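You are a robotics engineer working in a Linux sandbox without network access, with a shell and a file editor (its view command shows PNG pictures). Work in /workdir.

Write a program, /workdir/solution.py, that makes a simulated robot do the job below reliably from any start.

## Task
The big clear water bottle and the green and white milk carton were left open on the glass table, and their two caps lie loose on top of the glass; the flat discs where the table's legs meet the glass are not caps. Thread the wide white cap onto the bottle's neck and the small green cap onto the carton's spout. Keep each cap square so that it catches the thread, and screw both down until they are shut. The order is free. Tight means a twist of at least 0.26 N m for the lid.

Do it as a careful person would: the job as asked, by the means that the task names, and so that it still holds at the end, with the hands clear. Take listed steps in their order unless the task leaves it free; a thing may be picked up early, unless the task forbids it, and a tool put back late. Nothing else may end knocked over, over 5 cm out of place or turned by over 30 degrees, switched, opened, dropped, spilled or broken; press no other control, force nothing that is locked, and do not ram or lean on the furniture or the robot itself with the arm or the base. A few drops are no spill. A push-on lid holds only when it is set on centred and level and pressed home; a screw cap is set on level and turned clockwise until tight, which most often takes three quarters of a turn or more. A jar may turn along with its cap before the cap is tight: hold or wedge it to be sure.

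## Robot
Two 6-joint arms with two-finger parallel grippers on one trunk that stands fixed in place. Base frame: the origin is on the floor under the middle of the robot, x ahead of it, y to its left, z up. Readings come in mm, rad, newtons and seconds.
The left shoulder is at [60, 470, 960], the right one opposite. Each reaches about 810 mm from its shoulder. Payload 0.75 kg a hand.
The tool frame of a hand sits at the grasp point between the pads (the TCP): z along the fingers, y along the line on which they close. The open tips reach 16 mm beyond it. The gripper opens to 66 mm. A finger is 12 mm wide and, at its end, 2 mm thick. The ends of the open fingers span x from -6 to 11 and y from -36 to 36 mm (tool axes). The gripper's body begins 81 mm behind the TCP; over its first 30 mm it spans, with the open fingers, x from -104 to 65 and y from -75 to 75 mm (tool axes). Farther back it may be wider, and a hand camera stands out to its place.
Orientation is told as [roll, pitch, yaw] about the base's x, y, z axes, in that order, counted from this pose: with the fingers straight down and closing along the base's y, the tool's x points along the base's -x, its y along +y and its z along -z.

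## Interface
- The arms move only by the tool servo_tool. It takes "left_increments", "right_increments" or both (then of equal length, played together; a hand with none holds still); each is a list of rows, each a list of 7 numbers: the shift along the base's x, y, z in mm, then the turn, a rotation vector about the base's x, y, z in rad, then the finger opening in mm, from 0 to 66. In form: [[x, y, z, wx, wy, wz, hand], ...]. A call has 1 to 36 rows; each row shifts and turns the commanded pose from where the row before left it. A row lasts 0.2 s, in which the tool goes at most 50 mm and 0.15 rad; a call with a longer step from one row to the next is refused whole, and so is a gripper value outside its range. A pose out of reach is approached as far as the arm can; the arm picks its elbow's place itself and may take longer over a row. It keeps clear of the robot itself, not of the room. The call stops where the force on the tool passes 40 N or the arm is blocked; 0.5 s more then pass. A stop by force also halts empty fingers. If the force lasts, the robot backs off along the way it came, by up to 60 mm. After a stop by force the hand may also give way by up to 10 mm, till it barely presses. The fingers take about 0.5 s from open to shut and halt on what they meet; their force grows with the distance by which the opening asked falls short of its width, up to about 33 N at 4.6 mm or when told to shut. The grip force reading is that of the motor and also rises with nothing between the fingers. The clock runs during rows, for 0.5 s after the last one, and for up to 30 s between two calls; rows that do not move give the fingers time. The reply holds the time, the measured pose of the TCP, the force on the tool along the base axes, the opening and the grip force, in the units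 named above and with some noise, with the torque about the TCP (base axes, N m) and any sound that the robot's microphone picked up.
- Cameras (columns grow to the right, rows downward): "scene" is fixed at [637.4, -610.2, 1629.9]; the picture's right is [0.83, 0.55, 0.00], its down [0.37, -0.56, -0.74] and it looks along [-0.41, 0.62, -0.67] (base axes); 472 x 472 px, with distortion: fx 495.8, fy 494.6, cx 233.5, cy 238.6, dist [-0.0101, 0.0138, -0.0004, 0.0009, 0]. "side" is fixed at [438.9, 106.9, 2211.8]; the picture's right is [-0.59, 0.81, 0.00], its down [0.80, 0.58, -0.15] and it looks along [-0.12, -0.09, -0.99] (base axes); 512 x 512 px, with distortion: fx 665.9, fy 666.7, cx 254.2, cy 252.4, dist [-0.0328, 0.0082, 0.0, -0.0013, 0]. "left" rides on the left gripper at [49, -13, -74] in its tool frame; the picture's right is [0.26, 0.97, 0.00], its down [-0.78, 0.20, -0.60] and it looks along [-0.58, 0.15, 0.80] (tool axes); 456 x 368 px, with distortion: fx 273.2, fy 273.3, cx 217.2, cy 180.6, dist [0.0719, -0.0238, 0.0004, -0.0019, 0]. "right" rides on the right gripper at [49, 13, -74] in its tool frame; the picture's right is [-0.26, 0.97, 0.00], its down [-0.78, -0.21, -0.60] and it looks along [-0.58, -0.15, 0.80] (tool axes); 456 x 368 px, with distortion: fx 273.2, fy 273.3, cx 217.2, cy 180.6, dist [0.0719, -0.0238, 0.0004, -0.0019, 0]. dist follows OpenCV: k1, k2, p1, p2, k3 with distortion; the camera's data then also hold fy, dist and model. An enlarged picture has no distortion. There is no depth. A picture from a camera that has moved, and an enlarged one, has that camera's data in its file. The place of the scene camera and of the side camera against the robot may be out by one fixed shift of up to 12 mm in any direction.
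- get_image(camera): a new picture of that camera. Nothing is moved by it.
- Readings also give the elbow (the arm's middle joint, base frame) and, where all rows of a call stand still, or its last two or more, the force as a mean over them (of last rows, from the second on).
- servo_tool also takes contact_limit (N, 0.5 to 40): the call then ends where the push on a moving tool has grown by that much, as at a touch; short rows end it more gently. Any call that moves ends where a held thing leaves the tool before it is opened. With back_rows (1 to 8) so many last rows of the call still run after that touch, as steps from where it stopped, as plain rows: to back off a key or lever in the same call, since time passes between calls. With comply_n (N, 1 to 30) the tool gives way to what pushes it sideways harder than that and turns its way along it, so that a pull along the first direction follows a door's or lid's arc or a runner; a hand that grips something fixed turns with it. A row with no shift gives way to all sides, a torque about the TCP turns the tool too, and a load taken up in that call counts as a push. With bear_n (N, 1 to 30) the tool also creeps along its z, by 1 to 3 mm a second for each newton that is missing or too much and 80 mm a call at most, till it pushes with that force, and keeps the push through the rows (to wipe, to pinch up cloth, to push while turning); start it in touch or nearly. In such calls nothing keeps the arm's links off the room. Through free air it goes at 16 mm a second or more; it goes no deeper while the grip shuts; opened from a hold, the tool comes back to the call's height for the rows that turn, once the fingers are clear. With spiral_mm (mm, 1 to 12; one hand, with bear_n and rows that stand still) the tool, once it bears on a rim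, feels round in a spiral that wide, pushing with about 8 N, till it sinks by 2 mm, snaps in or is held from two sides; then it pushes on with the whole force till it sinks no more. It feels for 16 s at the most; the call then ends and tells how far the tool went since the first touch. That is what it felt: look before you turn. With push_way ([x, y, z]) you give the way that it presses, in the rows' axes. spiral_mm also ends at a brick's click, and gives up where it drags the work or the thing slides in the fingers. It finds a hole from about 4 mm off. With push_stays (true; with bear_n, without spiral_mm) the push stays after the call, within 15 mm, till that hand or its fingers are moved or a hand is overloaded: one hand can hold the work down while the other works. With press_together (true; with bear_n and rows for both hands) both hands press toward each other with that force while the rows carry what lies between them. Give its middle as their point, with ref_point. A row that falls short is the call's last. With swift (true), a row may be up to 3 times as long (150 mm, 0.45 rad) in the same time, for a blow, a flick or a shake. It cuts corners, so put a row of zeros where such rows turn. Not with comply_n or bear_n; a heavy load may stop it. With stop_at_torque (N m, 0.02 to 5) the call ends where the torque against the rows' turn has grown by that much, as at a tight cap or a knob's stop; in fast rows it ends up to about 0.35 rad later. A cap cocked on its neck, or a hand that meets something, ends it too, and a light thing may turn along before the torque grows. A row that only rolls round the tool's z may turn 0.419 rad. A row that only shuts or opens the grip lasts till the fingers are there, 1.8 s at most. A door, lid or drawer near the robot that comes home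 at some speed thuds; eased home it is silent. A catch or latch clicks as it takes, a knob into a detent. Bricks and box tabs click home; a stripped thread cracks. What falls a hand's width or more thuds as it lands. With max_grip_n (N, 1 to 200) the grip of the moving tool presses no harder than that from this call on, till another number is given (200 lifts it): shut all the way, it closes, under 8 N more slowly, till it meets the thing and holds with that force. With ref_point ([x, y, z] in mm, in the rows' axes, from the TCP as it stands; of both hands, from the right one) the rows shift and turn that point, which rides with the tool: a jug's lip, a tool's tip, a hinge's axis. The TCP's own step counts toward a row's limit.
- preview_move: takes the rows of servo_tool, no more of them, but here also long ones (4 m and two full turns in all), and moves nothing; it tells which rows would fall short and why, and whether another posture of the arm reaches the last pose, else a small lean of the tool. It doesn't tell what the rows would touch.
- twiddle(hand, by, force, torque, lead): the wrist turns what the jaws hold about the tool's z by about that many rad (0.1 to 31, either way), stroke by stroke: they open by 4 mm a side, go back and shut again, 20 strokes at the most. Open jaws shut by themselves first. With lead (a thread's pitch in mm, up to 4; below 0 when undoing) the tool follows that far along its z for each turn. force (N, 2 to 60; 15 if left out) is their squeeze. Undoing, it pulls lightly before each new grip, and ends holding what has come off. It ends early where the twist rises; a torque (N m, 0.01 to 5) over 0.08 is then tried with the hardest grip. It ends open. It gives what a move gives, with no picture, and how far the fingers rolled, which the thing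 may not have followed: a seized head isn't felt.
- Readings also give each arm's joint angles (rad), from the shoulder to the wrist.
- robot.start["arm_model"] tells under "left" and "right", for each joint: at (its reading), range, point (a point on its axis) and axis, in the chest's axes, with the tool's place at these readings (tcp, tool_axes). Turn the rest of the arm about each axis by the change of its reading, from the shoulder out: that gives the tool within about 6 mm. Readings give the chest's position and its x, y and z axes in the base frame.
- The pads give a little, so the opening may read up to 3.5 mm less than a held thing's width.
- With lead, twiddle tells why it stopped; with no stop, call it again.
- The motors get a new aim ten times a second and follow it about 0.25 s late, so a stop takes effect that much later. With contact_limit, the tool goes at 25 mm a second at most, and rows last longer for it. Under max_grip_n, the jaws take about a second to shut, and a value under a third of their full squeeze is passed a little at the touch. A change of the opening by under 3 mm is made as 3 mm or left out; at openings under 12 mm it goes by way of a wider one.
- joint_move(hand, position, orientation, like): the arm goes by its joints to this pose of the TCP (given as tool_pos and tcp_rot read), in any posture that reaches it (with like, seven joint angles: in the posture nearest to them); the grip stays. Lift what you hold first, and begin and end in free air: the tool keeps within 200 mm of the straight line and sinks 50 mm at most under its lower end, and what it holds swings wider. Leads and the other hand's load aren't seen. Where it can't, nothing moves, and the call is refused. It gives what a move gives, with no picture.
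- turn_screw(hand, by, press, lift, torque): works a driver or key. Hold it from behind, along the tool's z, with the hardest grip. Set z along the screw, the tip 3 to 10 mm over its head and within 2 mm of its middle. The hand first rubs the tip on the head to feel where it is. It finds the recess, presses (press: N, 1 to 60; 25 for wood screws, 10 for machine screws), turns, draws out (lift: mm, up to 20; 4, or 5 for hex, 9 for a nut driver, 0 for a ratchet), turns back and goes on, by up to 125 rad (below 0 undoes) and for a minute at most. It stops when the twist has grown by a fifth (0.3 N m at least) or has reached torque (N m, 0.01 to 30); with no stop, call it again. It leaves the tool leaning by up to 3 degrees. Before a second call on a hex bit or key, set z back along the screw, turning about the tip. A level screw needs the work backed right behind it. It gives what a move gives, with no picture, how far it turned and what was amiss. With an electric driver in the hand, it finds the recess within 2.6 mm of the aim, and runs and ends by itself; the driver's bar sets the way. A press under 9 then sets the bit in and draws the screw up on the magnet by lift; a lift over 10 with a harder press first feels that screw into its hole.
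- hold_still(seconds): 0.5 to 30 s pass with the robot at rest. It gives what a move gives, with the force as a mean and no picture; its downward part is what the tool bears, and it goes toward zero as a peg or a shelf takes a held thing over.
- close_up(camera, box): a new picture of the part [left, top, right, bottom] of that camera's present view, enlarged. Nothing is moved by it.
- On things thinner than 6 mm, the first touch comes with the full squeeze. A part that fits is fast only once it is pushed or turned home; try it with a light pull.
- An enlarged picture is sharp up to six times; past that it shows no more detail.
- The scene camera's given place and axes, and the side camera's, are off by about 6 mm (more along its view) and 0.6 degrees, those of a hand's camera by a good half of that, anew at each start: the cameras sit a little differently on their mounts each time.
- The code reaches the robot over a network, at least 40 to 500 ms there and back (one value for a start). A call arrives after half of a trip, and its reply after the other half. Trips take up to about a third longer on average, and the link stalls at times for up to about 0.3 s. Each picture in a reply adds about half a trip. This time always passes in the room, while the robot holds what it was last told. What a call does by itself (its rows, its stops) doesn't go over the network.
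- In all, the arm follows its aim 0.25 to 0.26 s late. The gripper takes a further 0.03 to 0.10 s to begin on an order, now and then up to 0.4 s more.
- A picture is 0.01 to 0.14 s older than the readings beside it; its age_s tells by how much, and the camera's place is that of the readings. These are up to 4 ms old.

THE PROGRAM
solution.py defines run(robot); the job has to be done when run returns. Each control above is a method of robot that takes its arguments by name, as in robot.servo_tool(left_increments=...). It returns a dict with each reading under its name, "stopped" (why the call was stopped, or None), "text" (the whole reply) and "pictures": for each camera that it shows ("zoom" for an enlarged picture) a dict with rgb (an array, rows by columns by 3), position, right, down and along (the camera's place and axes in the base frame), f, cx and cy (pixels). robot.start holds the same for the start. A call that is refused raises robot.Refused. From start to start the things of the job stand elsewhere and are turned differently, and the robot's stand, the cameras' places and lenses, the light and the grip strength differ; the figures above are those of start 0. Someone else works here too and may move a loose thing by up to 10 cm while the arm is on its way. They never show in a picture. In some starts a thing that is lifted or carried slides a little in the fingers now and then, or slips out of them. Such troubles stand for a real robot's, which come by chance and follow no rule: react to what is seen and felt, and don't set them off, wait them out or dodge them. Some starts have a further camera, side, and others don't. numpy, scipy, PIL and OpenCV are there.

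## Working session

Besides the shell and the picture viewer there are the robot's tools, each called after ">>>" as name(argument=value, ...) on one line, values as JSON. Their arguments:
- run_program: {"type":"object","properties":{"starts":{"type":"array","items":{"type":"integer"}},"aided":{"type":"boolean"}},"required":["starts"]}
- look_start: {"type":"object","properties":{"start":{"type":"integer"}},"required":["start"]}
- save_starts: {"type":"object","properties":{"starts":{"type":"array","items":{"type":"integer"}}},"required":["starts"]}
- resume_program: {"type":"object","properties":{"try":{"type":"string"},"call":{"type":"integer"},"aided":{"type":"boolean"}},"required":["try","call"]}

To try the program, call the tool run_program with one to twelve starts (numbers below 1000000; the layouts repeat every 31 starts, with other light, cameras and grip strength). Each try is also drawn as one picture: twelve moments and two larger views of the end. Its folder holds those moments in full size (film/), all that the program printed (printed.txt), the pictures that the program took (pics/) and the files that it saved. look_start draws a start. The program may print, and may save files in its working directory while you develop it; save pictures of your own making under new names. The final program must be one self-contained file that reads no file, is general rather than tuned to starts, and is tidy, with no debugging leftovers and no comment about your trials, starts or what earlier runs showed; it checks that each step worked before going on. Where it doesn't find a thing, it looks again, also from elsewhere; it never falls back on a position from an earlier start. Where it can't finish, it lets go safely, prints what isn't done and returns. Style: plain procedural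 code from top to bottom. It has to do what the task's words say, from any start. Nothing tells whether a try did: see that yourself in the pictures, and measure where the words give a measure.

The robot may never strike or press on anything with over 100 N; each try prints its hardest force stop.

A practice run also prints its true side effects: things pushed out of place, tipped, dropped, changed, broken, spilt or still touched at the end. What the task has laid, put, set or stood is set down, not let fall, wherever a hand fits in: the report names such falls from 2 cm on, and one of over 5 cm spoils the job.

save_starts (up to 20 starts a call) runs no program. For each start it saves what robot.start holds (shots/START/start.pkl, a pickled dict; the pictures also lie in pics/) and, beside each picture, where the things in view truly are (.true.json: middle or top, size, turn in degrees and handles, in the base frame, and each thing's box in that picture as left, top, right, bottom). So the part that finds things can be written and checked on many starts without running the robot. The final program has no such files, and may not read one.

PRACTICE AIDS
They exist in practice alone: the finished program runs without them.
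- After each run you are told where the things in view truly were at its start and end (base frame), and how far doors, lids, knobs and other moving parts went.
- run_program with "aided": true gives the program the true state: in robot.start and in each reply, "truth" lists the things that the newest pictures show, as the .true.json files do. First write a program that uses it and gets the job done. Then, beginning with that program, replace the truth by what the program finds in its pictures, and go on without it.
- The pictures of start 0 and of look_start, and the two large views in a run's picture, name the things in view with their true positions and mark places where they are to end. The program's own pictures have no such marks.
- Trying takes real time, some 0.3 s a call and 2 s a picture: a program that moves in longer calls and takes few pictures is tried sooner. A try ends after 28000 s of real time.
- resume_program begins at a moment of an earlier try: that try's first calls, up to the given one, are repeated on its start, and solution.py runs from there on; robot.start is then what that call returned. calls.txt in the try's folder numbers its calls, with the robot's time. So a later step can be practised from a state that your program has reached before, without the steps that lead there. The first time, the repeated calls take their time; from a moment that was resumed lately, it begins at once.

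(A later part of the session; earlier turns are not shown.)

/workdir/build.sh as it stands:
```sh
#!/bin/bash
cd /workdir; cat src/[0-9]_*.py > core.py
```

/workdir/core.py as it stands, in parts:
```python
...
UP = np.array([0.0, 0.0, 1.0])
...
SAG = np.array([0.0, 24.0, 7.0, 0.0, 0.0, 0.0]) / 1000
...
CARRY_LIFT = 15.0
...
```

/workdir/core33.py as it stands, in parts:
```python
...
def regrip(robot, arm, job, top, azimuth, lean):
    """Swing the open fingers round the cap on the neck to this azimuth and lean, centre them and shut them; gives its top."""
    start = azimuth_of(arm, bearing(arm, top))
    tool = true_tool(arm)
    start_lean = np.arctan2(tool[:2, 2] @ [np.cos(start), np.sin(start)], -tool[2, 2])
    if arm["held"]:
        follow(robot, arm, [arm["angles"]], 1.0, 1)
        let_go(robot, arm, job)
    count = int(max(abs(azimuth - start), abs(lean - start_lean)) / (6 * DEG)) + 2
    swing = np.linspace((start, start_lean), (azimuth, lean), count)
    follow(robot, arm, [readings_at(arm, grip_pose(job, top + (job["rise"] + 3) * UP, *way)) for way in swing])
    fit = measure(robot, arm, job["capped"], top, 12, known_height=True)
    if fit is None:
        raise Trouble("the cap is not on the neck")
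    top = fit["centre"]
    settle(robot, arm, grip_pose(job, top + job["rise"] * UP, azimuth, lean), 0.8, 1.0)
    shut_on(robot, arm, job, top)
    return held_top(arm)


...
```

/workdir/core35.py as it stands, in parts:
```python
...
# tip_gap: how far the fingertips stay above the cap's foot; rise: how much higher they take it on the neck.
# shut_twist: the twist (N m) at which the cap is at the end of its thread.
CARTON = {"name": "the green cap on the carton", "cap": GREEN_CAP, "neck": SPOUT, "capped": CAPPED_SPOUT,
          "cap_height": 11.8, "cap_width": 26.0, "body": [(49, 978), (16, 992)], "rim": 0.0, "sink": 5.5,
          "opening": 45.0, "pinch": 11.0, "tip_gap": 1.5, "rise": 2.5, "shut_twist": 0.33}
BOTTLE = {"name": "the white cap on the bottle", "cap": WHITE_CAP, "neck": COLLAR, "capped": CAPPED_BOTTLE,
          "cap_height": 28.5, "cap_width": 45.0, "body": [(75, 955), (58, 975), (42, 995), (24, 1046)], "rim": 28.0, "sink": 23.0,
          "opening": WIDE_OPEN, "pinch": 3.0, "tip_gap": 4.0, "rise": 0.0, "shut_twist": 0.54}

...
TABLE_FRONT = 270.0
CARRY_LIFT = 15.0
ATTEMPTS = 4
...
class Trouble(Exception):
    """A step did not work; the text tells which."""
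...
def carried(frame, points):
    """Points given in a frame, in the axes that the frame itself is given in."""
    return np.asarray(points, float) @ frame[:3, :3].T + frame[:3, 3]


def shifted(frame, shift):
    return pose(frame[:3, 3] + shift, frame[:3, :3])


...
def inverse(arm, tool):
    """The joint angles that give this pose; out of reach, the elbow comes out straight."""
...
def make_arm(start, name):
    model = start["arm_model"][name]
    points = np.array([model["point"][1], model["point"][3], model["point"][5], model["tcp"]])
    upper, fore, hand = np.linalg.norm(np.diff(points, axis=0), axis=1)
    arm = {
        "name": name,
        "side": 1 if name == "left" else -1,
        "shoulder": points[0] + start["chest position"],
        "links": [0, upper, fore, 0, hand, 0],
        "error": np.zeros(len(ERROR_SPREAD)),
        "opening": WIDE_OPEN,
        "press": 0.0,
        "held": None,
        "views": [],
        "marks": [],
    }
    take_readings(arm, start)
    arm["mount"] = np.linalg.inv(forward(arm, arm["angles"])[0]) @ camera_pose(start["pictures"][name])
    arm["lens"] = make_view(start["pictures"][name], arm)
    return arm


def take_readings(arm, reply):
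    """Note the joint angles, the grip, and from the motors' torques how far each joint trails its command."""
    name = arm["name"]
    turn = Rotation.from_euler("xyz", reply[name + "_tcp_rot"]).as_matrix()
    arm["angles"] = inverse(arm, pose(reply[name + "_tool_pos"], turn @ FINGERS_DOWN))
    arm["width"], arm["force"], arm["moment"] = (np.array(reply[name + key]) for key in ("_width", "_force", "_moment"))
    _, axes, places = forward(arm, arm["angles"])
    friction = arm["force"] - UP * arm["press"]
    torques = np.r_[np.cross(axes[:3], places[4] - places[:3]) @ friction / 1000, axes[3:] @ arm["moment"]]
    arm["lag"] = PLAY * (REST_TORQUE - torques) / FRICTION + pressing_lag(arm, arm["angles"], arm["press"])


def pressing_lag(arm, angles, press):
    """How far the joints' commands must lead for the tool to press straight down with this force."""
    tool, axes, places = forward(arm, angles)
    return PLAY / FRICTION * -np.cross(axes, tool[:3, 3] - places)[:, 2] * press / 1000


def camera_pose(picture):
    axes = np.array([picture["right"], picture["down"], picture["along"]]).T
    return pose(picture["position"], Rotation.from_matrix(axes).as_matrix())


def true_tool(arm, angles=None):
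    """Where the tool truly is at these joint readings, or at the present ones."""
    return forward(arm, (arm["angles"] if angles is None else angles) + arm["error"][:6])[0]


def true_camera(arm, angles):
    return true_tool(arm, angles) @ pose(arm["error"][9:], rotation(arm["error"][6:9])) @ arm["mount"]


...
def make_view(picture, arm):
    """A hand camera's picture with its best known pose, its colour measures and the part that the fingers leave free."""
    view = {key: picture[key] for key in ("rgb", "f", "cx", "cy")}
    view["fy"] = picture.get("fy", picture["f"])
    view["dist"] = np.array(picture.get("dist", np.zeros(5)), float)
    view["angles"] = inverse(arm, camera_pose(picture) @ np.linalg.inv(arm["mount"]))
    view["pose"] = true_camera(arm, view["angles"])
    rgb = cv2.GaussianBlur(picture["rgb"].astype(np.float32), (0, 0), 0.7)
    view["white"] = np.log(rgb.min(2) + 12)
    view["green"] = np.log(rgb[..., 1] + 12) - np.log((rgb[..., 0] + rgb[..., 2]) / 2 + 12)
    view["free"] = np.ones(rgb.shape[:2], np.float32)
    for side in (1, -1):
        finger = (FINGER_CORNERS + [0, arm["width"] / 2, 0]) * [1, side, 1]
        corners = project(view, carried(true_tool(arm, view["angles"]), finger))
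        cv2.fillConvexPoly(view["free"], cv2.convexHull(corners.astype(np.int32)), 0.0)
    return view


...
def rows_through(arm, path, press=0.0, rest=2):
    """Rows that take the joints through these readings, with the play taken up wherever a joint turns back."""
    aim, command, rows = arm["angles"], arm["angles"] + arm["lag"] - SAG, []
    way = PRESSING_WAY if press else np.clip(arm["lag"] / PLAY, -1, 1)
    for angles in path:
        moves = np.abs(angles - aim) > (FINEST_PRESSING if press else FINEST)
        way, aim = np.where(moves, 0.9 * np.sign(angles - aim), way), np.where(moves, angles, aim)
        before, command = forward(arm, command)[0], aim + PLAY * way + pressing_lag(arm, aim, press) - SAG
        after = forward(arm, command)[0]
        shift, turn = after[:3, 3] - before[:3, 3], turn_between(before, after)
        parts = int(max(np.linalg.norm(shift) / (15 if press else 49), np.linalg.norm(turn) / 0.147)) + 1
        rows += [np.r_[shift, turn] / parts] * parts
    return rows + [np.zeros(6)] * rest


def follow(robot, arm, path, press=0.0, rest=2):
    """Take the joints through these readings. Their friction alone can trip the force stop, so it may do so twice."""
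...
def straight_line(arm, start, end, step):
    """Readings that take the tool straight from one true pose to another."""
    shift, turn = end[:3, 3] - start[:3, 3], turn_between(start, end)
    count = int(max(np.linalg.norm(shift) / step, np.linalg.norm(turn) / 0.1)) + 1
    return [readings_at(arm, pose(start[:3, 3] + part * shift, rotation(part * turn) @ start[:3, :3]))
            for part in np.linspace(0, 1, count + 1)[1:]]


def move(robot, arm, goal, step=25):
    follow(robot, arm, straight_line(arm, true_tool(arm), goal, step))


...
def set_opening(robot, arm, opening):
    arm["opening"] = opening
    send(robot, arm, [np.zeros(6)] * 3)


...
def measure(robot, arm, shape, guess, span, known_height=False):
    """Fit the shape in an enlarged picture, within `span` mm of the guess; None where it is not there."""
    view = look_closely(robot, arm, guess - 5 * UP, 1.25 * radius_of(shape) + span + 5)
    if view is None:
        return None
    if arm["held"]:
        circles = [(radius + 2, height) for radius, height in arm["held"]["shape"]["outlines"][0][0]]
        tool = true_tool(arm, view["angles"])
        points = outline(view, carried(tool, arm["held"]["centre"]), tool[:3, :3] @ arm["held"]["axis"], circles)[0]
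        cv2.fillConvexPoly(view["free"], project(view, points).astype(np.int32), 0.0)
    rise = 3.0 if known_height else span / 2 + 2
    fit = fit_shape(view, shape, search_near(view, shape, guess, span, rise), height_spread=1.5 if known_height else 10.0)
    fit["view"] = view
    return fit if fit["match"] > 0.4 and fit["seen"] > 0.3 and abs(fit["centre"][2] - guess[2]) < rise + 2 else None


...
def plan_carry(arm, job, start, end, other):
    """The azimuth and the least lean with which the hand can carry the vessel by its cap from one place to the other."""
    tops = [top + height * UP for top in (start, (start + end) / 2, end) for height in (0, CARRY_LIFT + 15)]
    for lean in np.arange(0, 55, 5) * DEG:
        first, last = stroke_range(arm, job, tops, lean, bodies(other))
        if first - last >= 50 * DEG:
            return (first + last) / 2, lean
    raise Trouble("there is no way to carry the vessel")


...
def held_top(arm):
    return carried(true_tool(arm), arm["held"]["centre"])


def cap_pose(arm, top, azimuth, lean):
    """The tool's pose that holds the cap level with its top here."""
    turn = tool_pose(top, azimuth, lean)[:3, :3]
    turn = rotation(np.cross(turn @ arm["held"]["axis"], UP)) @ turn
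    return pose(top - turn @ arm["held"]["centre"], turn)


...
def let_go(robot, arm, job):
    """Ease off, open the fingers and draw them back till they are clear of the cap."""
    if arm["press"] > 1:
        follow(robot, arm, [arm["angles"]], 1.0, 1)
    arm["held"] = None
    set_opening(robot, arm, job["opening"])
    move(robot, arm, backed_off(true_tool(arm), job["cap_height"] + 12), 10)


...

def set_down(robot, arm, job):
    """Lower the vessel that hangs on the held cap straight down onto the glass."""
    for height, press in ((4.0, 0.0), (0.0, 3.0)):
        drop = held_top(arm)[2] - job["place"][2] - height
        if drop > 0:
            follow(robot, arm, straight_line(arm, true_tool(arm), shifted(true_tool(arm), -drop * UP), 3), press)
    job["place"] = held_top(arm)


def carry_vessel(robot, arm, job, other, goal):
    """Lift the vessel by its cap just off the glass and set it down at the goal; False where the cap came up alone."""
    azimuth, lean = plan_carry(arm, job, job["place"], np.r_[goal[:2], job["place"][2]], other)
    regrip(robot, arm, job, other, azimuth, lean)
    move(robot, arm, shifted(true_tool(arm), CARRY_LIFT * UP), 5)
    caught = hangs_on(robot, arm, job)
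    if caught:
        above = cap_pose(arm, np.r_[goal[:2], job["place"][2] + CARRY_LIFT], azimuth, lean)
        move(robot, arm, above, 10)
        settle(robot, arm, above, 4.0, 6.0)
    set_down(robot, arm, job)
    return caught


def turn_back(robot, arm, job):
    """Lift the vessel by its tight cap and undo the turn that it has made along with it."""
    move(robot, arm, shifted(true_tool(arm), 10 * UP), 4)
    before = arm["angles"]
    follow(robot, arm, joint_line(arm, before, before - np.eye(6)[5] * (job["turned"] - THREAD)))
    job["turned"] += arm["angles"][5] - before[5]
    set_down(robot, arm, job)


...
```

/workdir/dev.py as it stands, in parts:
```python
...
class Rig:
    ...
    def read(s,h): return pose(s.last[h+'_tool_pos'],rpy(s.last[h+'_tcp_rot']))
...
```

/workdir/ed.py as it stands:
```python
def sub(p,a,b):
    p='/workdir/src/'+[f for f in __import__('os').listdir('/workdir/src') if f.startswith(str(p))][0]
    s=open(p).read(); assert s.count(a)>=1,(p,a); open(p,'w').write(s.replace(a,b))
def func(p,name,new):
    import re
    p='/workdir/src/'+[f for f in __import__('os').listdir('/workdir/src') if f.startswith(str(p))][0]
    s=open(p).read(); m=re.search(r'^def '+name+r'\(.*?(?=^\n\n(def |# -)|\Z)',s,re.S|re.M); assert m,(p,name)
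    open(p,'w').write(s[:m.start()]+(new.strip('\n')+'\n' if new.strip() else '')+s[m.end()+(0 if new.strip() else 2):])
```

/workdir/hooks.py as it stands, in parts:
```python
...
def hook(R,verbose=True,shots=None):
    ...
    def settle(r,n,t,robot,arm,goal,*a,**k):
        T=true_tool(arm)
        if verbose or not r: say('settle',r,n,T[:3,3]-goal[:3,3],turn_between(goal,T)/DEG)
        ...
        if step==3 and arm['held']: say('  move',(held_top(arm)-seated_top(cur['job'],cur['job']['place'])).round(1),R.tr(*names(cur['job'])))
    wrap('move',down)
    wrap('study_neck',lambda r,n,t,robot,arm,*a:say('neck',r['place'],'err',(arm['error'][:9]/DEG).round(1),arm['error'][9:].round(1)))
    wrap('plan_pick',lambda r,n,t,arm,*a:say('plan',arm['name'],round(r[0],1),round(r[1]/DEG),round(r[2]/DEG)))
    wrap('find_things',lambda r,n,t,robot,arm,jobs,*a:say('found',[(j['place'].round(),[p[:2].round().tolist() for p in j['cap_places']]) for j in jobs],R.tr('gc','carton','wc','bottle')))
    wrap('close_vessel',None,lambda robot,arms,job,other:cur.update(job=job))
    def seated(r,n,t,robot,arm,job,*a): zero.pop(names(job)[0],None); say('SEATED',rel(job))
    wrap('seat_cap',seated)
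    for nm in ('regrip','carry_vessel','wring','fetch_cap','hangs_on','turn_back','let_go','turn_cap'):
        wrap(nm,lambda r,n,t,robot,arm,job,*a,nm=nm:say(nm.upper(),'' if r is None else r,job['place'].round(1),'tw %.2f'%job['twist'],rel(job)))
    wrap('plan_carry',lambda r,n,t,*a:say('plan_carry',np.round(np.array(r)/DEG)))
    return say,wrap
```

```bash
cd /workdir && python - <<'E'
from ed import *
sub(2,'''    view["angles"] = inverse(arm, camera_pose(picture) @ np.linalg.inv(arm["mount"]))
    view["pose"] = true_camera(arm, view["angles"])
''','''    view["angles"], view["pose"] = arm["angles"], true_camera(arm, arm["angles"])
''')
sub(2,'carried(true_tool(arm, view["angles"]), finger)','carried(true_tool(arm), finger)')
sub(5,'tool = true_tool(arm, view["angles"])','tool = true_tool(arm)')
sub(7,'tool = true_tool(arm, view["angles"])','tool = true_tool(arm)')
sub(1,'''        "press": 0.0,
''','''        "press": 0.0,
        "load": 0.0,
''')
sub(1,'''    friction = arm["force"] - UP * arm["press"]
''','''    push = arm["press"] - arm["load"]
    friction = arm["force"] - UP * push
''')
sub(1,'pressing_lag(arm, arm["angles"], arm["press"])','pressing_lag(arm, arm["angles"], push)')
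sub(4,'pressing_lag(arm, aim, press) - SAG','pressing_lag(arm, aim, press - arm["load"]) - SAG')
sub(0,'CARRY_LIFT = 15.0','CARRY_LIFT = 20.0')
sub(0,'"shut_twist": 0.33}','"shut_twist": 0.33, "weight": 1.0}')
sub(0,'"shut_twist": 0.54}','"shut_twist": 0.54, "weight": 5.0}')
sub(0,'the end of its thread.','the end of its thread. weight: a first guess (N).')
func(8,'set_down','''
def lift_vessel(robot, arm, job, height):
    """Raise the held cap by about this much, bearing more weight as long as the arm falls short."""
    goal = shifted(true_tool(arm), height * UP)
    for more in (0, 1, 2, 4, 6):
        arm["load"] = job["weight"] + more
        move(robot, arm, goal, 5)
        if true_tool(arm)[2, 3] > goal[2, 3] - 4:
            return
    raise Trouble("the vessel does not come up")


def set_down(robot, arm, job):
    """Lower the vessel that hangs on the held cap straight down onto the glass."""
    drop = held_top(arm)[2] - job["place"][2]
    if drop > 6:
        move(robot, arm, shifted(true_tool(arm), (4 - drop) * UP), 4)
    arm["load"], drop = 0.0, max(held_top(arm)[2] - job["place"][2], 0)
    follow(robot, arm, straight_line(arm, true_tool(arm), shifted(true_tool(arm), -drop * UP), 2), 2.0)
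    job["place"] = held_top(arm)
''')
sub(8,'''    move(robot, arm, shifted(true_tool(arm), CARRY_LIFT * UP), 5)
''','''    lift_vessel(robot, arm, job, CARRY_LIFT)
''')
sub(8,'''        above = cap_pose(arm, np.r_[goal[:2], job["place"][2] + CARRY_LIFT], azimuth, lean)
        move(robot, arm, above, 10)
        settle(robot, arm, above, 4.0, 6.0)
''','''        move(robot, arm, cap_pose(arm, np.r_[goal[:2], job["place"][2] + CARRY_LIFT], azimuth, lean), 10)
''')
sub(8,'''    move(robot, arm, shifted(true_tool(arm), 10 * UP), 4)
''','''    lift_vessel(robot, arm, job, 10.0)
''')
sub(7,'''    arm["held"] = None
    set_opening(robot, arm, job["opening"])''','''    arm["held"], arm["load"] = None, 0.0
    set_opening(robot, arm, job["opening"])''')
sub(6,'(0, CARRY_LIFT + 15)','(0, CARRY_LIFT + 10)')
s=open('hooks.py').read()
s=s.replace("'turn_back',","'turn_back','lift_vessel','set_down',")
open('hooks.py','w').write(s)
E
./build.sh; python -c "import core"; cat > rep.py <<'E'
"""usage: rep.py RUNPREFIX -> short report of each try"""
import sys,glob,re
for d in sorted(glob.glob('/workdir/runs/'+sys.argv[1]+'*')):
    L=open(d+'/printed.txt').read().split('\n'); print('==',d.split('/')[-1]); feel=0
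    for l in L:
        if '  move' in l: feel+=1
        m=re.search(r' t(\d+)$',l)
        if 'SEATED' in l: print('  SEATED after',(feel+1)//2); feel=0
        elif any(k in l for k in ('STOP',' NO','Attempt','Done','Not done','WRING','Error','HANGS_ON False','sound')) or (m and int(m.group(1))>3 and 'found' not in l): print(' ',l[:int(sys.argv[2]) if len(sys.argv)>2 else 150])
E
```

```text
(no output)
```

>>> run_program(starts=[1,2,3], aided=true)

```text
start 1: the program ran to its end; ended at 544 s after 351 calls; force stops 7, the hardest at 40 N; side effects: none; picture: runs/036_start1/film.png
truly, at the start (base frame, mm): big water bottle middle [430.0, -50.0, 894.0], turned -90.0 degrees; milk carton middle [480.0, 134.0, 866.0], turned 97.0 degrees; lid middle [310.0, -180.0, 764.0], turned -90.0 degrees; lid middle [290.0, 50.0, 755.0], turned -90.0 degrees
truly, at the end (base frame, mm): big water bottle middle [426.0, -56.0, 894.0], turned -98.0 degrees; milk carton middle [477.0, 137.0, 866.0], turned 97.0 degrees; lid middle [477.0, 137.0, 981.0], turned 144.0 degrees
assed its limit at 40 N (the reading []
[322|503]   press 20.0 [ 400.8  -76.1 1041.7] [-6.8 -6.6 -0.8] tw -0.10 rel 225 turned 225 wc[400, -80, 1028] y4 t0 bottle[400, -80, 894] y-90 t0
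[323|504]   press 10.0 [ 400.9  -76.3 1041.7] [ 1.9 -1.4 15.6] tw -0.04 rel 225 turned 225 wc[400, -80, 1028] y4 t0 bottle[400, -80, 894] y-90 t0
[324|506]   press 20.0 [ 401.   -76.3 1041.9] [-11.7 -14.2  16.5] tw -0.04 rel 225 turned 225 wc[400, -80, 1028] y4 t0 bottle[400, -80, 894] y-90 t0
[325|507]   press 20.0 [ 400.3  -76.2 1041.3] [12.3 11.9 34.9] tw 0.09 rel 244 turned 225 wc[400, -80, 1028] y-15 t0 bottle[400, -80, 894] y-90 t0
[326|509]   press 20.0 [ 399.1  -74.2 1041.3] [-13.6 -18.3   8.3] tw 0.40 rel 260 turned 245 wc[400, -79, 1028] y-34 t0 bottle[400, -79, 894] y-93 t0
[327|510]   press 20.0 [ 399.2  -73.9 1041.2] [-12.4 -12.4  15.5] tw 0.50 rel 264 turned 263 wc[400, -78, 1028] y-39 t0 bottle[400, -78, 894] y-94 t0
[328|511]   press 20.0 [ 401.2  -74.8 1041. ] [-15.6 -16.7  12.4] tw 0.56 rel 265 turned 269 wc[402, -79, 1028] y-44 t0 bottle[402, -79, 894] y-98 t0
[328|511] WRING  [ 401.2  -74.8 1041.5] tw 0.56 rel 265 turned 274 wc[402, -79, 1028] y-44 t0 bottle[402, -79, 894] y-98 t0
[331|516] LET_GO  [ 401.2  -74.8 1041.5] tw 0.56 rel 265 turned 274 wc[402, -79, 1028] y-44 t0 bottle[402, -79, 894] y-98 t0
[332|516] measure 1042 ok [ 401.9  -74.8 1040.8] [ 0.8 -0.1 -0.7] m0.78 s1.00
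[332|516] plan_carry [49. 20.]
[334|519] measure 1042 ok [ 402.6  -73.  1041.5] [0.7 1.8 0.7] m0.81 s1.00
[341|528] REGRIP  [ 402.6  -73.  1041.5] tw 0.56 rel 265 turned 274 wc[402, -79, 1028] y-44 t0 bottle[402, -79, 894] y-98 t0
[342|530] LIFT_VESSEL  [ 402.6  -73.  1041.5] tw 0.56 rel 265 turned 274 wc[402, -81, 1047] y-44 t0 bottle[402, -82, 913] y-98 t0
[343|530] HANGS_ON True [ 402.6  -73.  1041.5] tw 0.56 rel 265 turned 274 wc[402, -81, 1047] y-44 t0 bottle[402, -82, 913] y-98 t0
[346|535] SET_DOWN  [ 431.1  -44.2 1042.7] tw 0.56 rel 266 turned 274 wc[431, -50, 1029] y-45 t2 bottle[428, -53, 895] y-98 t2
[346|535] CARRY_VESSEL True [ 431.1  -44.2 1042.7] tw 0.56 rel 266 turned 274 wc[431, -50, 1029] y-45 t2 bottle[428, -53, 895] y-98 t2
[349|540] LET_GO  [ 431.1  -44.2 1042.7] tw 0.56 rel 266 turned 274 wc[426, -56, 1028] y-45 t0 bottle[426, -56, 894] y-98 t0
[350|540] measure 1042 ok [ 426.5  -50.5 1041.8] [-4.6 -6.4 -0.9] m0.81 s1.00
Done: the green cap on the carton is shut, with a twist of 0.34 N m.
Done: the white cap on the bottle is shut, with a twist of 0.56 N m.

start 2: the program ran to its end; ended at 575 s after 368 calls; force stops 9, the hardest at 40 N; side effects: none; picture: runs/036_start2/film.png
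truly, at the start (base frame, mm): big water bottle middle [430.0, 50.0, 894.0], turned -90.0 degrees; milk carton middle [383.0, 202.0, 866.0], turned 17.0 degrees; lid middle [290.0, 150.0, 755.0], turned -90.0 degrees
truly, at the end (base frame, mm): big water bottle middle [424.0, 55.0, 894.0], turned -91.0 degrees; milk carton middle [392.0, 198.0, 866.0], turned 16.0 degrees; lid middle [392.0, 198.0, 981.0], turned -119.0 degrees
   press 20.0 [ 354.8   65.1 1041.5] [-1.7  2.7 24.6] tw 0.36 rel 256 turned 245 wc[350, 64, 1028] y54 t0 bottle[350, 64, 894] y-97 t0
[340|532]   press 20.0 [ 354.9   65.1 1041.5] [-3.7  4.3 19.1] tw 0.43 rel 261 turned 264 wc[350, 64, 1028] y48 t0 bottle[350, 64, 894] y-98 t0
[341|533]   press 20.0 [ 355.1   64.6 1041.2] [-12.4  17.7  12.6] tw 0.47 rel 267 turned 270 wc[351, 64, 1027] y42 t0 bottle[351, 64, 894] y-98 t0
[342|534]   press 20.0 [ 354.6   63.6 1041.2] [-10.4  17.8  12.9] tw 0.52 rel 270 turned 275 wc[350, 63, 1027] y37 t0 bottle[350, 63, 894] y-100 t0
[343|535]   press 20.0 [ 354.2   62.2 1041.2] [ 2.5 -2.9 29.1] tw 0.72 rel 270 turned 281 wc[350, 62, 1027] y32 t0 bottle[350, 62, 894] y-105 t0
[343|535] WRING  [ 354.2   62.2 1041.7] tw 0.72 rel 270 turned 286 wc[350, 62, 1027] y32 t0 bottle[350, 62, 894] y-105 t0
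[344|537] LIFT_VESSEL  [ 354.2   62.2 1041.7] tw 0.72 rel 270 turned 286 wc[349, 59, 1047] y31 t1 bottle[351, 56, 914] y-106 t1
[347|543] SET_DOWN  [ 353.3   58.  1041.8] tw 0.72 rel 270 turned 270 wc[349, 57, 1028] y46 t1 bottle[350, 56, 894] y-91 t1
[347|543] TURN_BACK  [ 353.3   58.  1041.8] tw 0.72 rel 270 turned 270 wc[349, 57, 1028] y46 t1 bottle[350, 56, 894] y-91 t1
[350|548] LET_GO  [ 353.3   58.  1041.8] tw 0.72 rel 270 turned 270 wc[351, 55, 1027] y46 t0 bottle[351, 55, 894] y-91 t0
[351|548] measure 1042 ok [ 355.1   55.3 1041. ] [ 1.8 -2.7 -0.9] m0.67 s1.00
[351|548] plan_carry [-47.  20.]
[353|551] measure 1042 ok [ 353.9   56.6 1043.1] [-1.1  1.3  2.2] m0.74 s1.00
[358|558] REGRIP  [ 353.9   56.6 1043.1] tw 0.72 rel 270 turned 270 wc[351, 55, 1027] y46 t0 bottle[351, 55, 894] y-91 t0
[359|560] LIFT_VESSEL  [ 353.9   56.6 1043.1] tw 0.72 rel 270 turned 270 wc[351, 55, 1048] y47 t0 bottle[351, 55, 914] y-90 t0
[360|560] HANGS_ON True [ 353.9   56.6 1043.1] tw 0.72 rel 270 turned 270 wc[351, 55, 1048] y47 t0 bottle[351, 55, 914] y-90 t0
[363|566] SET_DOWN  [ 434.    51.5 1044.2] tw 0.72 rel 270 turned 270 wc[430, 50, 1029] y46 t2 bottle[427, 52, 896] y-91 t2
[363|566] CARRY_VESSEL True [ 434.    51.5 1044.2] tw 0.72 rel 270 turned 270 wc[430, 50, 1029] y46 t2 bottle[427, 52, 896] y-91 t2
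[366|571] LET_GO  [ 434.    51.5 1044.2] tw 0.72 rel 270 turned 270 wc[424, 55, 1027] y46 t0 bottle[424, 55, 894] y-91 t0
[367|571] measure 1042 ok [ 427.2   56.6 1042.6] [-6.7  5.1 -1.7] m0.71 s1.00
Done: the green cap on the carton is shut, with a twist of 0.34 N m.
Done: the white cap on the bottle is shut, with a twist of 0.72 N m.

start 3: the program ran to its end; ended at 583 s after 302 calls; force stops 14, the hardest at 40 N; side effects: water jug was pushed out of place; picture: runs/036_start3/film.png
truly, at the start (base frame, mm): big water bottle middle [430.0, 0.0, 894.0], turned -90.0 degrees; milk carton middle [467.0, 146.0, 866.0], turned -35.0 degrees; lid middle [310.0, -130.0, 764.0], turned -90.0 degrees; lid middle [290.0, 100.0, 755.0], turned -90.0 degrees
truly, at the end (base frame, mm): big water bottle middle [394.0, -81.0, 894.0], turned -104.0 degrees; milk carton middle [469.0, 146.0, 866.0], turned -39.0 degrees; lid middle [394.0, -81.0, 1030.0], turned 179.0 degrees; lid middle [474.0, 136.0, 984.0], turned -100.0 degrees
 turned 100 wc[420, -56, 1048] y179 t0 bottle[420, -57, 912] y-104 t0
[267|510] STOP stopped in row 3 (right hand): the force on the tool passed its limit at 40 N (the reading []
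[268|512] STOP stopped in row 3 (right hand): the force on the tool passed its limit at 40 N (the reading []
[269|513] STOP stopped in row 4 (right hand): the force on the tool passed its limit at 40 N (the reading []
Attempt 3 at the white cap on the bottle failed: the right arm was stopped: stopped in row 4 (right hand): the force on the tool passed its limit at 40 N (the readings are from after the stop); the commanded pose is now the measured one
[270|514] SET_DOWN  [ 413.8  -63.9 1044.3] tw 0.00 rel 87 turned 100 wc[410, -66, 1030] y179 t0 bottle[410, -67, 894] y-105 t0
[273|519] LET_GO  [ 413.8  -63.9 1044.3] tw 0.00 rel 88 turned 100 wc[409, -68, 1030] y179 t0 bottle[409, -68, 894] y-104 t0
[283|544] found [(array([478., 134., 987.]), []), (array([ 412.,  -72., 1042.]), [])] gc[474, 136, 984] y-100 t38 carton[469, 146, 866] y-39 t0 wc[409, -68, 1030] y179 t0 bottle[409, -68, 894] y-104 t0
[284|554] plan_carry [49. 15.]
[286|558] measure 1042 ok [ 412.   -66.9 1044. ] [0.  5.1 1.5] m0.75 s1.00
[292|566] REGRIP  [ 412.   -66.9 1044. ] tw 0.00 rel 88 turned 100 wc[409, -68, 1030] y179 t0 bottle[409, -68, 894] y-104 t0
[293|568] LIFT_VESSEL  [ 412.   -66.9 1044. ] tw 0.00 rel 88 turned 100 wc[409, -69, 1058] y179 t1 bottle[410, -68, 922] y-104 t1
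[294|568] HANGS_ON True [ 412.   -66.9 1044. ] tw 0.00 rel 88 turned 100 wc[409, -69, 1058] y179 t1 bottle[410, -68, 922] y-104 t1
[295|570] STOP stopped in row 3 (right hand): the force on the tool passed its limit at 40 N (the reading []
[296|571] STOP stopped in row 5 (right hand): the force on the tool passed its limit at 40 N (the reading []
[297|572] STOP stopped in row 4 (right hand): the force on the tool passed its limit at 40 N (the reading []
Attempt 4 at the white cap on the bottle failed: the right arm was stopped: stopped in row 4 (right hand): the force on the tool passed its limit at 40 N (the readings are from after the stop); the commanded pose is now the measured one
[298|574] SET_DOWN  [ 399.2  -75.8 1044.5] tw 0.00 rel 88 turned 100 wc[396, -78, 1030] y179 t1 bottle[395, -80, 895] y-104 t1
[301|579] LET_GO  [ 399.2  -75.8 1044.5] tw 0.00 rel 88 turned 100 wc[394, -81, 1030] y179 t0 bottle[394, -81, 894] y-104 t0
Not done: the green cap on the carton is not tight.
Not done: the white cap on the bottle is not tight.
```

```bash
cd /workdir && cp core.py core36.py; python rep.py 036 130; sed -n '1,200p' runs/036_start3/printed.txt | cut -c1-170 | grep -v 'measure 983\|measure 1011\|plan ' | head -48
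```

```text
== 036_start1
  [25|54] measure 761 NO
  SEATED after 4
  [145|210] WRING  [459.9 155.7 989.6] tw 0.34 rel 271 turned 284 gc[466, 160, 981] y131 t0 carton[466, 160, 866] y84 t0
  [194|291] measure 778 NO
  SEATED after 1
  [238|349] STOP stopped in row 4 (right hand): the force on the tool passed its limit at 40 N (the reading []
  [239|350] STOP stopped in row 4 (right hand): the force on the tool passed its limit at 40 N (the reading []
  [240|351] STOP stopped in row 5 (right hand): the force on the tool passed its limit at 40 N (the reading []
  Attempt 1 at the white cap on the bottle failed: the right arm was stopped: stopped in row 5 (right hand): the force on the tool p
  [268|409] STOP stopped in row 3 (right hand): the force on the tool passed its limit at 40 N (the reading []
  [269|410] STOP stopped in row 4 (right hand): the force on the tool passed its limit at 40 N (the reading []
  [270|411] STOP stopped in row 3 (right hand): the force on the tool passed its limit at 40 N (the reading []
  Attempt 2 at the white cap on the bottle failed: the right arm was stopped: stopped in row 3 (right hand): the force on the tool p
  [322|503] STOP stopped in row 4 (right hand): the force on the tool passed its limit at 40 N (the reading []
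  [328|511] WRING  [ 401.2  -74.8 1041.5] tw 0.56 rel 265 turned 274 wc[402, -79, 1028] y-44 t0 bottle[402, -79, 894] y-98 t0
  Done: the green cap on the carton is shut, with a twist of 0.34 N m.
  Done: the white cap on the bottle is shut, with a twist of 0.56 N m.
== 036_start2
  SEATED after 1
  [94|157] WRING  [393.  200.6 989.5] tw 0.34 rel 270 turned 302 gc[388, 199, 981] y-148 t0 carton[388, 199, 866] y-13 t0
  [119|199] measure 778 NO
  SEATED after 10
  [244|353] STOP stopped in row 4 (left hand): the force on the tool passed its limit at 40 N (the readings []
  [245|354] STOP stopped in row 4 (left hand): the force on the tool passed its limit at 40 N (the readings []
  [246|356] STOP stopped in row 5 (left hand): the force on the tool passed its limit at 40 N (the readings []
  Attempt 1 at the white cap on the bottle failed: the left arm was stopped: stopped in row 5 (left hand): the force on the tool pas
  [273|404] STOP stopped in row 4 (left hand): the force on the tool passed its limit at 40 N (the readings []
  [274|405] STOP stopped in row 4 (left hand): the force on the tool passed its limit at 40 N (the readings []
  [275|407] STOP stopped in row 4 (left hand): the force on the tool passed its limit at 40 N (the readings []
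  Attempt 2 at the white cap on the bottle failed: the left arm was stopped: stopped in row 4 (left hand): the force on the tool pas
  [298|453] STOP stopped in row 4 (left hand): the force on the tool passed its limit at 40 N (the readings []
  [299|454] STOP stopped in row 3 (left hand): the force on the tool passed its limit at 40 N (the readings []
  [300|455] STOP stopped in row 4 (left hand): the force on the tool passed its limit at 40 N (the readings []
  Attempt 3 at the white cap on the bottle failed: the left arm was stopped: stopped in row 4 (left hand): the force on the tool pas
  [343|535] WRING  [ 354.2   62.2 1041.7] tw 0.72 rel 270 turned 286 wc[350, 62, 1027] y32 t0 bottle[350, 62, 894] y-105 t0
  Done: the green cap on the carton is shut, with a twist of 0.34 N m.
  Done: the white cap on the bottle is shut, with a twist of 0.72 N m.
== 036_start3
  SEATED after 1
  [57|105] TURN_CAP  [471.7 130.9 986.4] tw 0.00 rel 223 turned 226 gc[473, 140, 990] y-93 t3 carton[465, 138, 868] y-38 t4
  [62|112] measure 987 NO [476.7 133.2 985.3] [ 5.   2.3 -1. ] m0.21 s1.00
  [64|114] measure 987 NO [475.9 134.4 987.9] [4.2 3.5 1.6] m0.24 s1.00
  Attempt 1 at the green cap on the carton failed: the cap is not seen on the neck
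  [78|149] measure 987 NO [268.1 -42.4 986.2] [-21.9   9.6  -0.8] m0.13 s0.79
  [80|150] measure 987 NO [266.3 -43.5 987.9] [-23.7   8.5   0.9] m0.07 s1.00
  Attempt 2 at the green cap on the carton failed: the cap is not seen on the neck
  [94|186] measure 987 NO [266.6 -44.3 987.1] [-23.4   7.7   0.1] m0.14 s0.82
  [96|187] measure 987 NO [264.5 -44.9 989. ] [-25.5   7.1   2. ] m0.07 s0.91
  Attempt 3 at the green cap on the carton failed: the cap is not seen on the neck
  [110|222] measure 987 NO [280.1 -48.2 984.4] [-9.9  1.8 -2.6] m0.15 s1.00
  [112|224] measure 987 NO [277.1 -51.7 987.5] [-12.9  -1.7   0.5] m0.13 s1.00
  Attempt 4 at the green cap on the carton failed: the cap is not seen on the neck
  [149|306] measure 778 NO
  SEATED after 4
  [206|385] STOP stopped in row 4 (right hand): the force on the tool passed its limit at 40 N (the reading []
  [207|386] STOP stopped in row 5 (right hand): the force on the tool passed its limit at 40 N (the reading []
  [208|388] STOP stopped in row 4 (right hand): the force on the tool passed its limit at 40 N (the reading []
  Attempt 1 at the white cap on the bottle failed: the right arm was stopped: stopped in row 4 (right hand): the force on the tool p
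  [234|445] STOP stopped in row 4 (right hand): the force on the tool passed its limit at 40 N (the reading []
  [235|446] STOP stopped in row 5 (right hand): the force on the tool passed its limit at 40 N (the reading []
  [236|447] STOP stopped in row 4 (right hand): the force on the tool passed its limit at 40 N (the reading []
  Attempt 2 at the white cap on the bottle failed: the right arm was stopped: stopped in row 4 (right hand): the force on the tool p
  [262|505] STOP stopped in row 7 (right hand): the force on the tool passed its limit at 40 N (the reading []
  [263|506] STOP stopped in row 4 (right hand): the force on the tool passed its limit at 40 N (the reading []
  [267|510] STOP stopped in row 3 (right hand): the force on the tool passed its limit at 40 N (the reading []
  [268|512] STOP stopped in row 3 (right hand): the force on the tool passed its limit at 40 N (the reading []
  [269|513] STOP stopped in row 4 (right hand): the force on the tool passed its limit at 40 N (the reading []
  Attempt 3 at the white cap on the bottle failed: the right arm was stopped: stopped in row 4 (right hand): the force on the tool p
  [295|570] STOP stopped in row 3 (right hand): the force on the tool passed its limit at 40 N (the reading []
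  [296|571] STOP stopped in row 5 (right hand): the force on the tool passed its limit at 40 N (the reading []
  [297|572] STOP stopped in row 4 (right hand): the force on the tool passed its limit at 40 N (the reading []
  Attempt 4 at the white cap on the bottle failed: the right arm was stopped: stopped in row 4 (right hand): the force on the tool p
  Not done: the green cap on the carton is not tight.
  Not done: the white cap on the bottle is not tight.
[8|21] found [(array([464., 138., 983.]), [[288.0, 90.0], [554.0, 174.0], [612.0, 130.0]]), (array([ 428.,   -8., 1011.]), [[308.0, -142.0], [582.0, 156.0], [560.0, 116.0
[23|50] neck [465.91 142.67 982.12] err [ 1.   0.1  0.1 -3.3  0.2 -0.1 -0.3  0.1 -0. ] [-2.4  2.  -2.7]
[26|56] measure 761 ok [288.5  95.  763.8] [0.5 5.  2.5] m0.89 s1.00
[29|59] measure 761 ok [286.9  94.9 760.8] [-1.4 -0.1 -1.4] m1.00 s1.00
[39|71] held [0.3 0.2 4.8] [-0.    0.01 -1.  ] scale 0.999 fit [ 0.  -0.  -0.1] [0.4 0.3] m1.05 26.3
[41|73] held [0.3 0.2 4.8] [-0.    0.01 -1.  ] scale 0.999 fit [ 0. -0. -0.] [0.5 0.3] m1.06 26.3
[41|73] FETCH_CAP  [465.9 142.7 982.1] tw 0.00 rel 0 turned 0 gc[289, 100, 770] y-90 t0 carton[467, 146, 866] y-35 t0
[43|78] held [-5.6  1.4 13.8] [-0.    0.01 -1.  ] scale 0.999 fit [ 0.  -0.  -0.1] [1.4 0.8] m0.53 26.3
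[51|93]   move [-1.3 -0.4 -2.8] gc[471, 142, 989] y133 t2 carton[467, 146, 866] y-35 t0
[51|93] SEATED rel 0 turned 0 gc[471, 142, 989] y133 t2 carton[467, 146, 866] y-35 t0
[57|105] TURN_CAP  [471.7 130.9 986.4] tw 0.00 rel 223 turned 226 gc[473, 140, 990] y-93 t3 carton[465, 138, 868] y-38 t4
[57|105] plan_carry [-39.   5.]
[60|109] LET_GO  [471.7 130.9 986.4] tw 0.00 rel 229 turned 226 gc[474, 136, 984] y-100 t38 carton[469, 146, 866] y-39 t0
[62|112] measure 987 NO [476.7 133.2 985.3] [ 5.   2.3 -1. ] m0.21 s1.00
[64|114] measure 987 NO [475.9 134.4 987.9] [4.2 3.5 1.6] m0.24 s1.00
Attempt 1 at the green cap on the carton failed: the cap is not seen on the neck
[67|119] LET_GO  [471.7 130.9 986.4] tw 0.00 rel 229 turned 226 gc[474, 136, 984] y-100 t38 carton[469, 146, 866] y-39 t0
[76|140] found [(array([290., -52., 987.]), []), (array([ 430.,   -2., 1011.]), [[310.0, -136.0], [284.0, -196.0], [280.0, 184.0]])] gc[474, 136, 984] y-100 t38 carton[46
[76|140] plan_carry [-66.  20.]
[78|149] measure 987 NO [268.1 -42.4 986.2] [-21.9   9.6  -0.8] m0.13 s0.79
[80|150] measure 987 NO [266.3 -43.5 987.9] [-23.7   8.5   0.9] m0.07 s1.00
Attempt 2 at the green cap on the carton failed: the cap is not seen on the neck
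[83|155] LET_GO  [290. -52. 987.] tw 0.00 rel 229 turned 226 gc[474, 136, 984] y-100 t38 carton[469, 146, 866] y-39 t0
[92|176] found [(array([290., -52., 987.]), []), (array([ 430.,   -2., 1011.]), [[310.0, -136.0], [284.0, -194.0], [282.0, 186.0]])] gc[474, 136, 984] y-100 t38 carton[46
[92|176] plan_carry [-66.  20.]
[94|186] measure 987 NO [266.6 -44.3 987.1] [-23.4   7.7   0.1] m0.14 s0.82
[96|187] measure 987 NO [264.5 -44.9 989. ] [-25.5   7.1   2. ] m0.07 s0.91
Attempt 3 at the green cap on the carton failed: the cap is not seen on the neck
[99|192] LET_GO  [290. -52. 987.] tw 0.00 rel 229 turned 226 gc[474, 136, 984] y-100 t38 carton[469, 146, 866] y-39 t0
[108|213] found [(array([290., -50., 987.]), []), (array([ 430.,   -2., 1011.]), [[310.0, -136.0], [282.0, 184.0], [286.0, -196.0]])] gc[474, 136, 984] y-100 t38 carton[4
[110|222] measure 987 NO [280.1 -48.2 984.4] [-9.9  1.8 -2.6] m0.15 s1.00
[112|224] measure 987 NO [277.1 -51.7 987.5] [-12.9  -1.7   0.5] m0.13 s1.00
Attempt 4 at the green cap on the carton failed: the cap is not seen on the neck
[115|228] LET_GO  [290. -50. 987.] tw 0.00 rel 229 turned 226 gc[474, 136, 984] y-100 t38 carton[469, 146, 866] y-39 t0
[124|250] found [(array([290., -50., 987.]), []), (array([ 430.,   -2., 1011.]), [[310.0, -134.0], [286.0, -178.0], [282.0, 184.0]])] gc[474, 136, 984] y-100 t38 carton[4
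[147|302] neck [ 434.68    0.82 1010.7 ] err [-0.4 -0.1 -0.1  1.  -1.1  0.9 -0.2 -0.   0. ] [5.  2.  1.1]
[149|306] measure 778 NO
[152|309] measure 778 ok [ 315.1 -130.8  778.2] [5.1 3.2 0. ] m0.86 s1.00
[155|311] measure 778 ok [ 313.7 -129.3  778.1] [ 0.   0.4 -0.3] m0.70 s1.00
[160|318] held [-10.5  -1.8   1.7] [-0.71 -0.   -0.71] scale 0.995 fit [ 0.1  0.5 -0. ] [-0.8  1. ] m0.78 43.6
[162|319] held [-10.5  -1.8   1.7] [-0.71 -0.   -0.71] scale 0.995 fit [ 0.1  0.6 -0.1] [-0.7  0.8] m0.75 43.6
[162|319] FETCH_CAP  [ 434.7    0.8 1010.7] tw 0.00 rel 0 turned 0 wc[312, -128, 781] y-90 t0 bottle[430, 0, 894] y-90 t0
[164|324] held [-9.6 -2.1 -2.3] [-0.71 -0.   -0.71] scale 0.995 fit [-0.   0.5 -0. ] [ 1.1 -1.8] m0.77 43.6
[171|333]   move [-0.7  0.4 21. ] wc[428, -1, 1052] y-78 t1 bottle[430, 0, 894] y-90 t0
[172|334]   move [-0.6 -0.2 25.7] wc[428, -2, 1056] y-78 t0 bottle[430, 0, 894] y-90 t0
[176|339]   move [ 2.1 -0.2 20.9] wc[430, -2, 1052] y-79 t1 bottle[430, 0, 894] y-90 t0
[177|340]   move [ 2.5 -1.  26.4] wc[431, -3, 1057] y-78 t0 bottle[430, 0, 894] y-90 t0
[182|346]   move [ 0.4 -1.2 20.7] wc[429, -3, 1052] y-78 t1 bottle[430, 0, 894] y-90 t0
```

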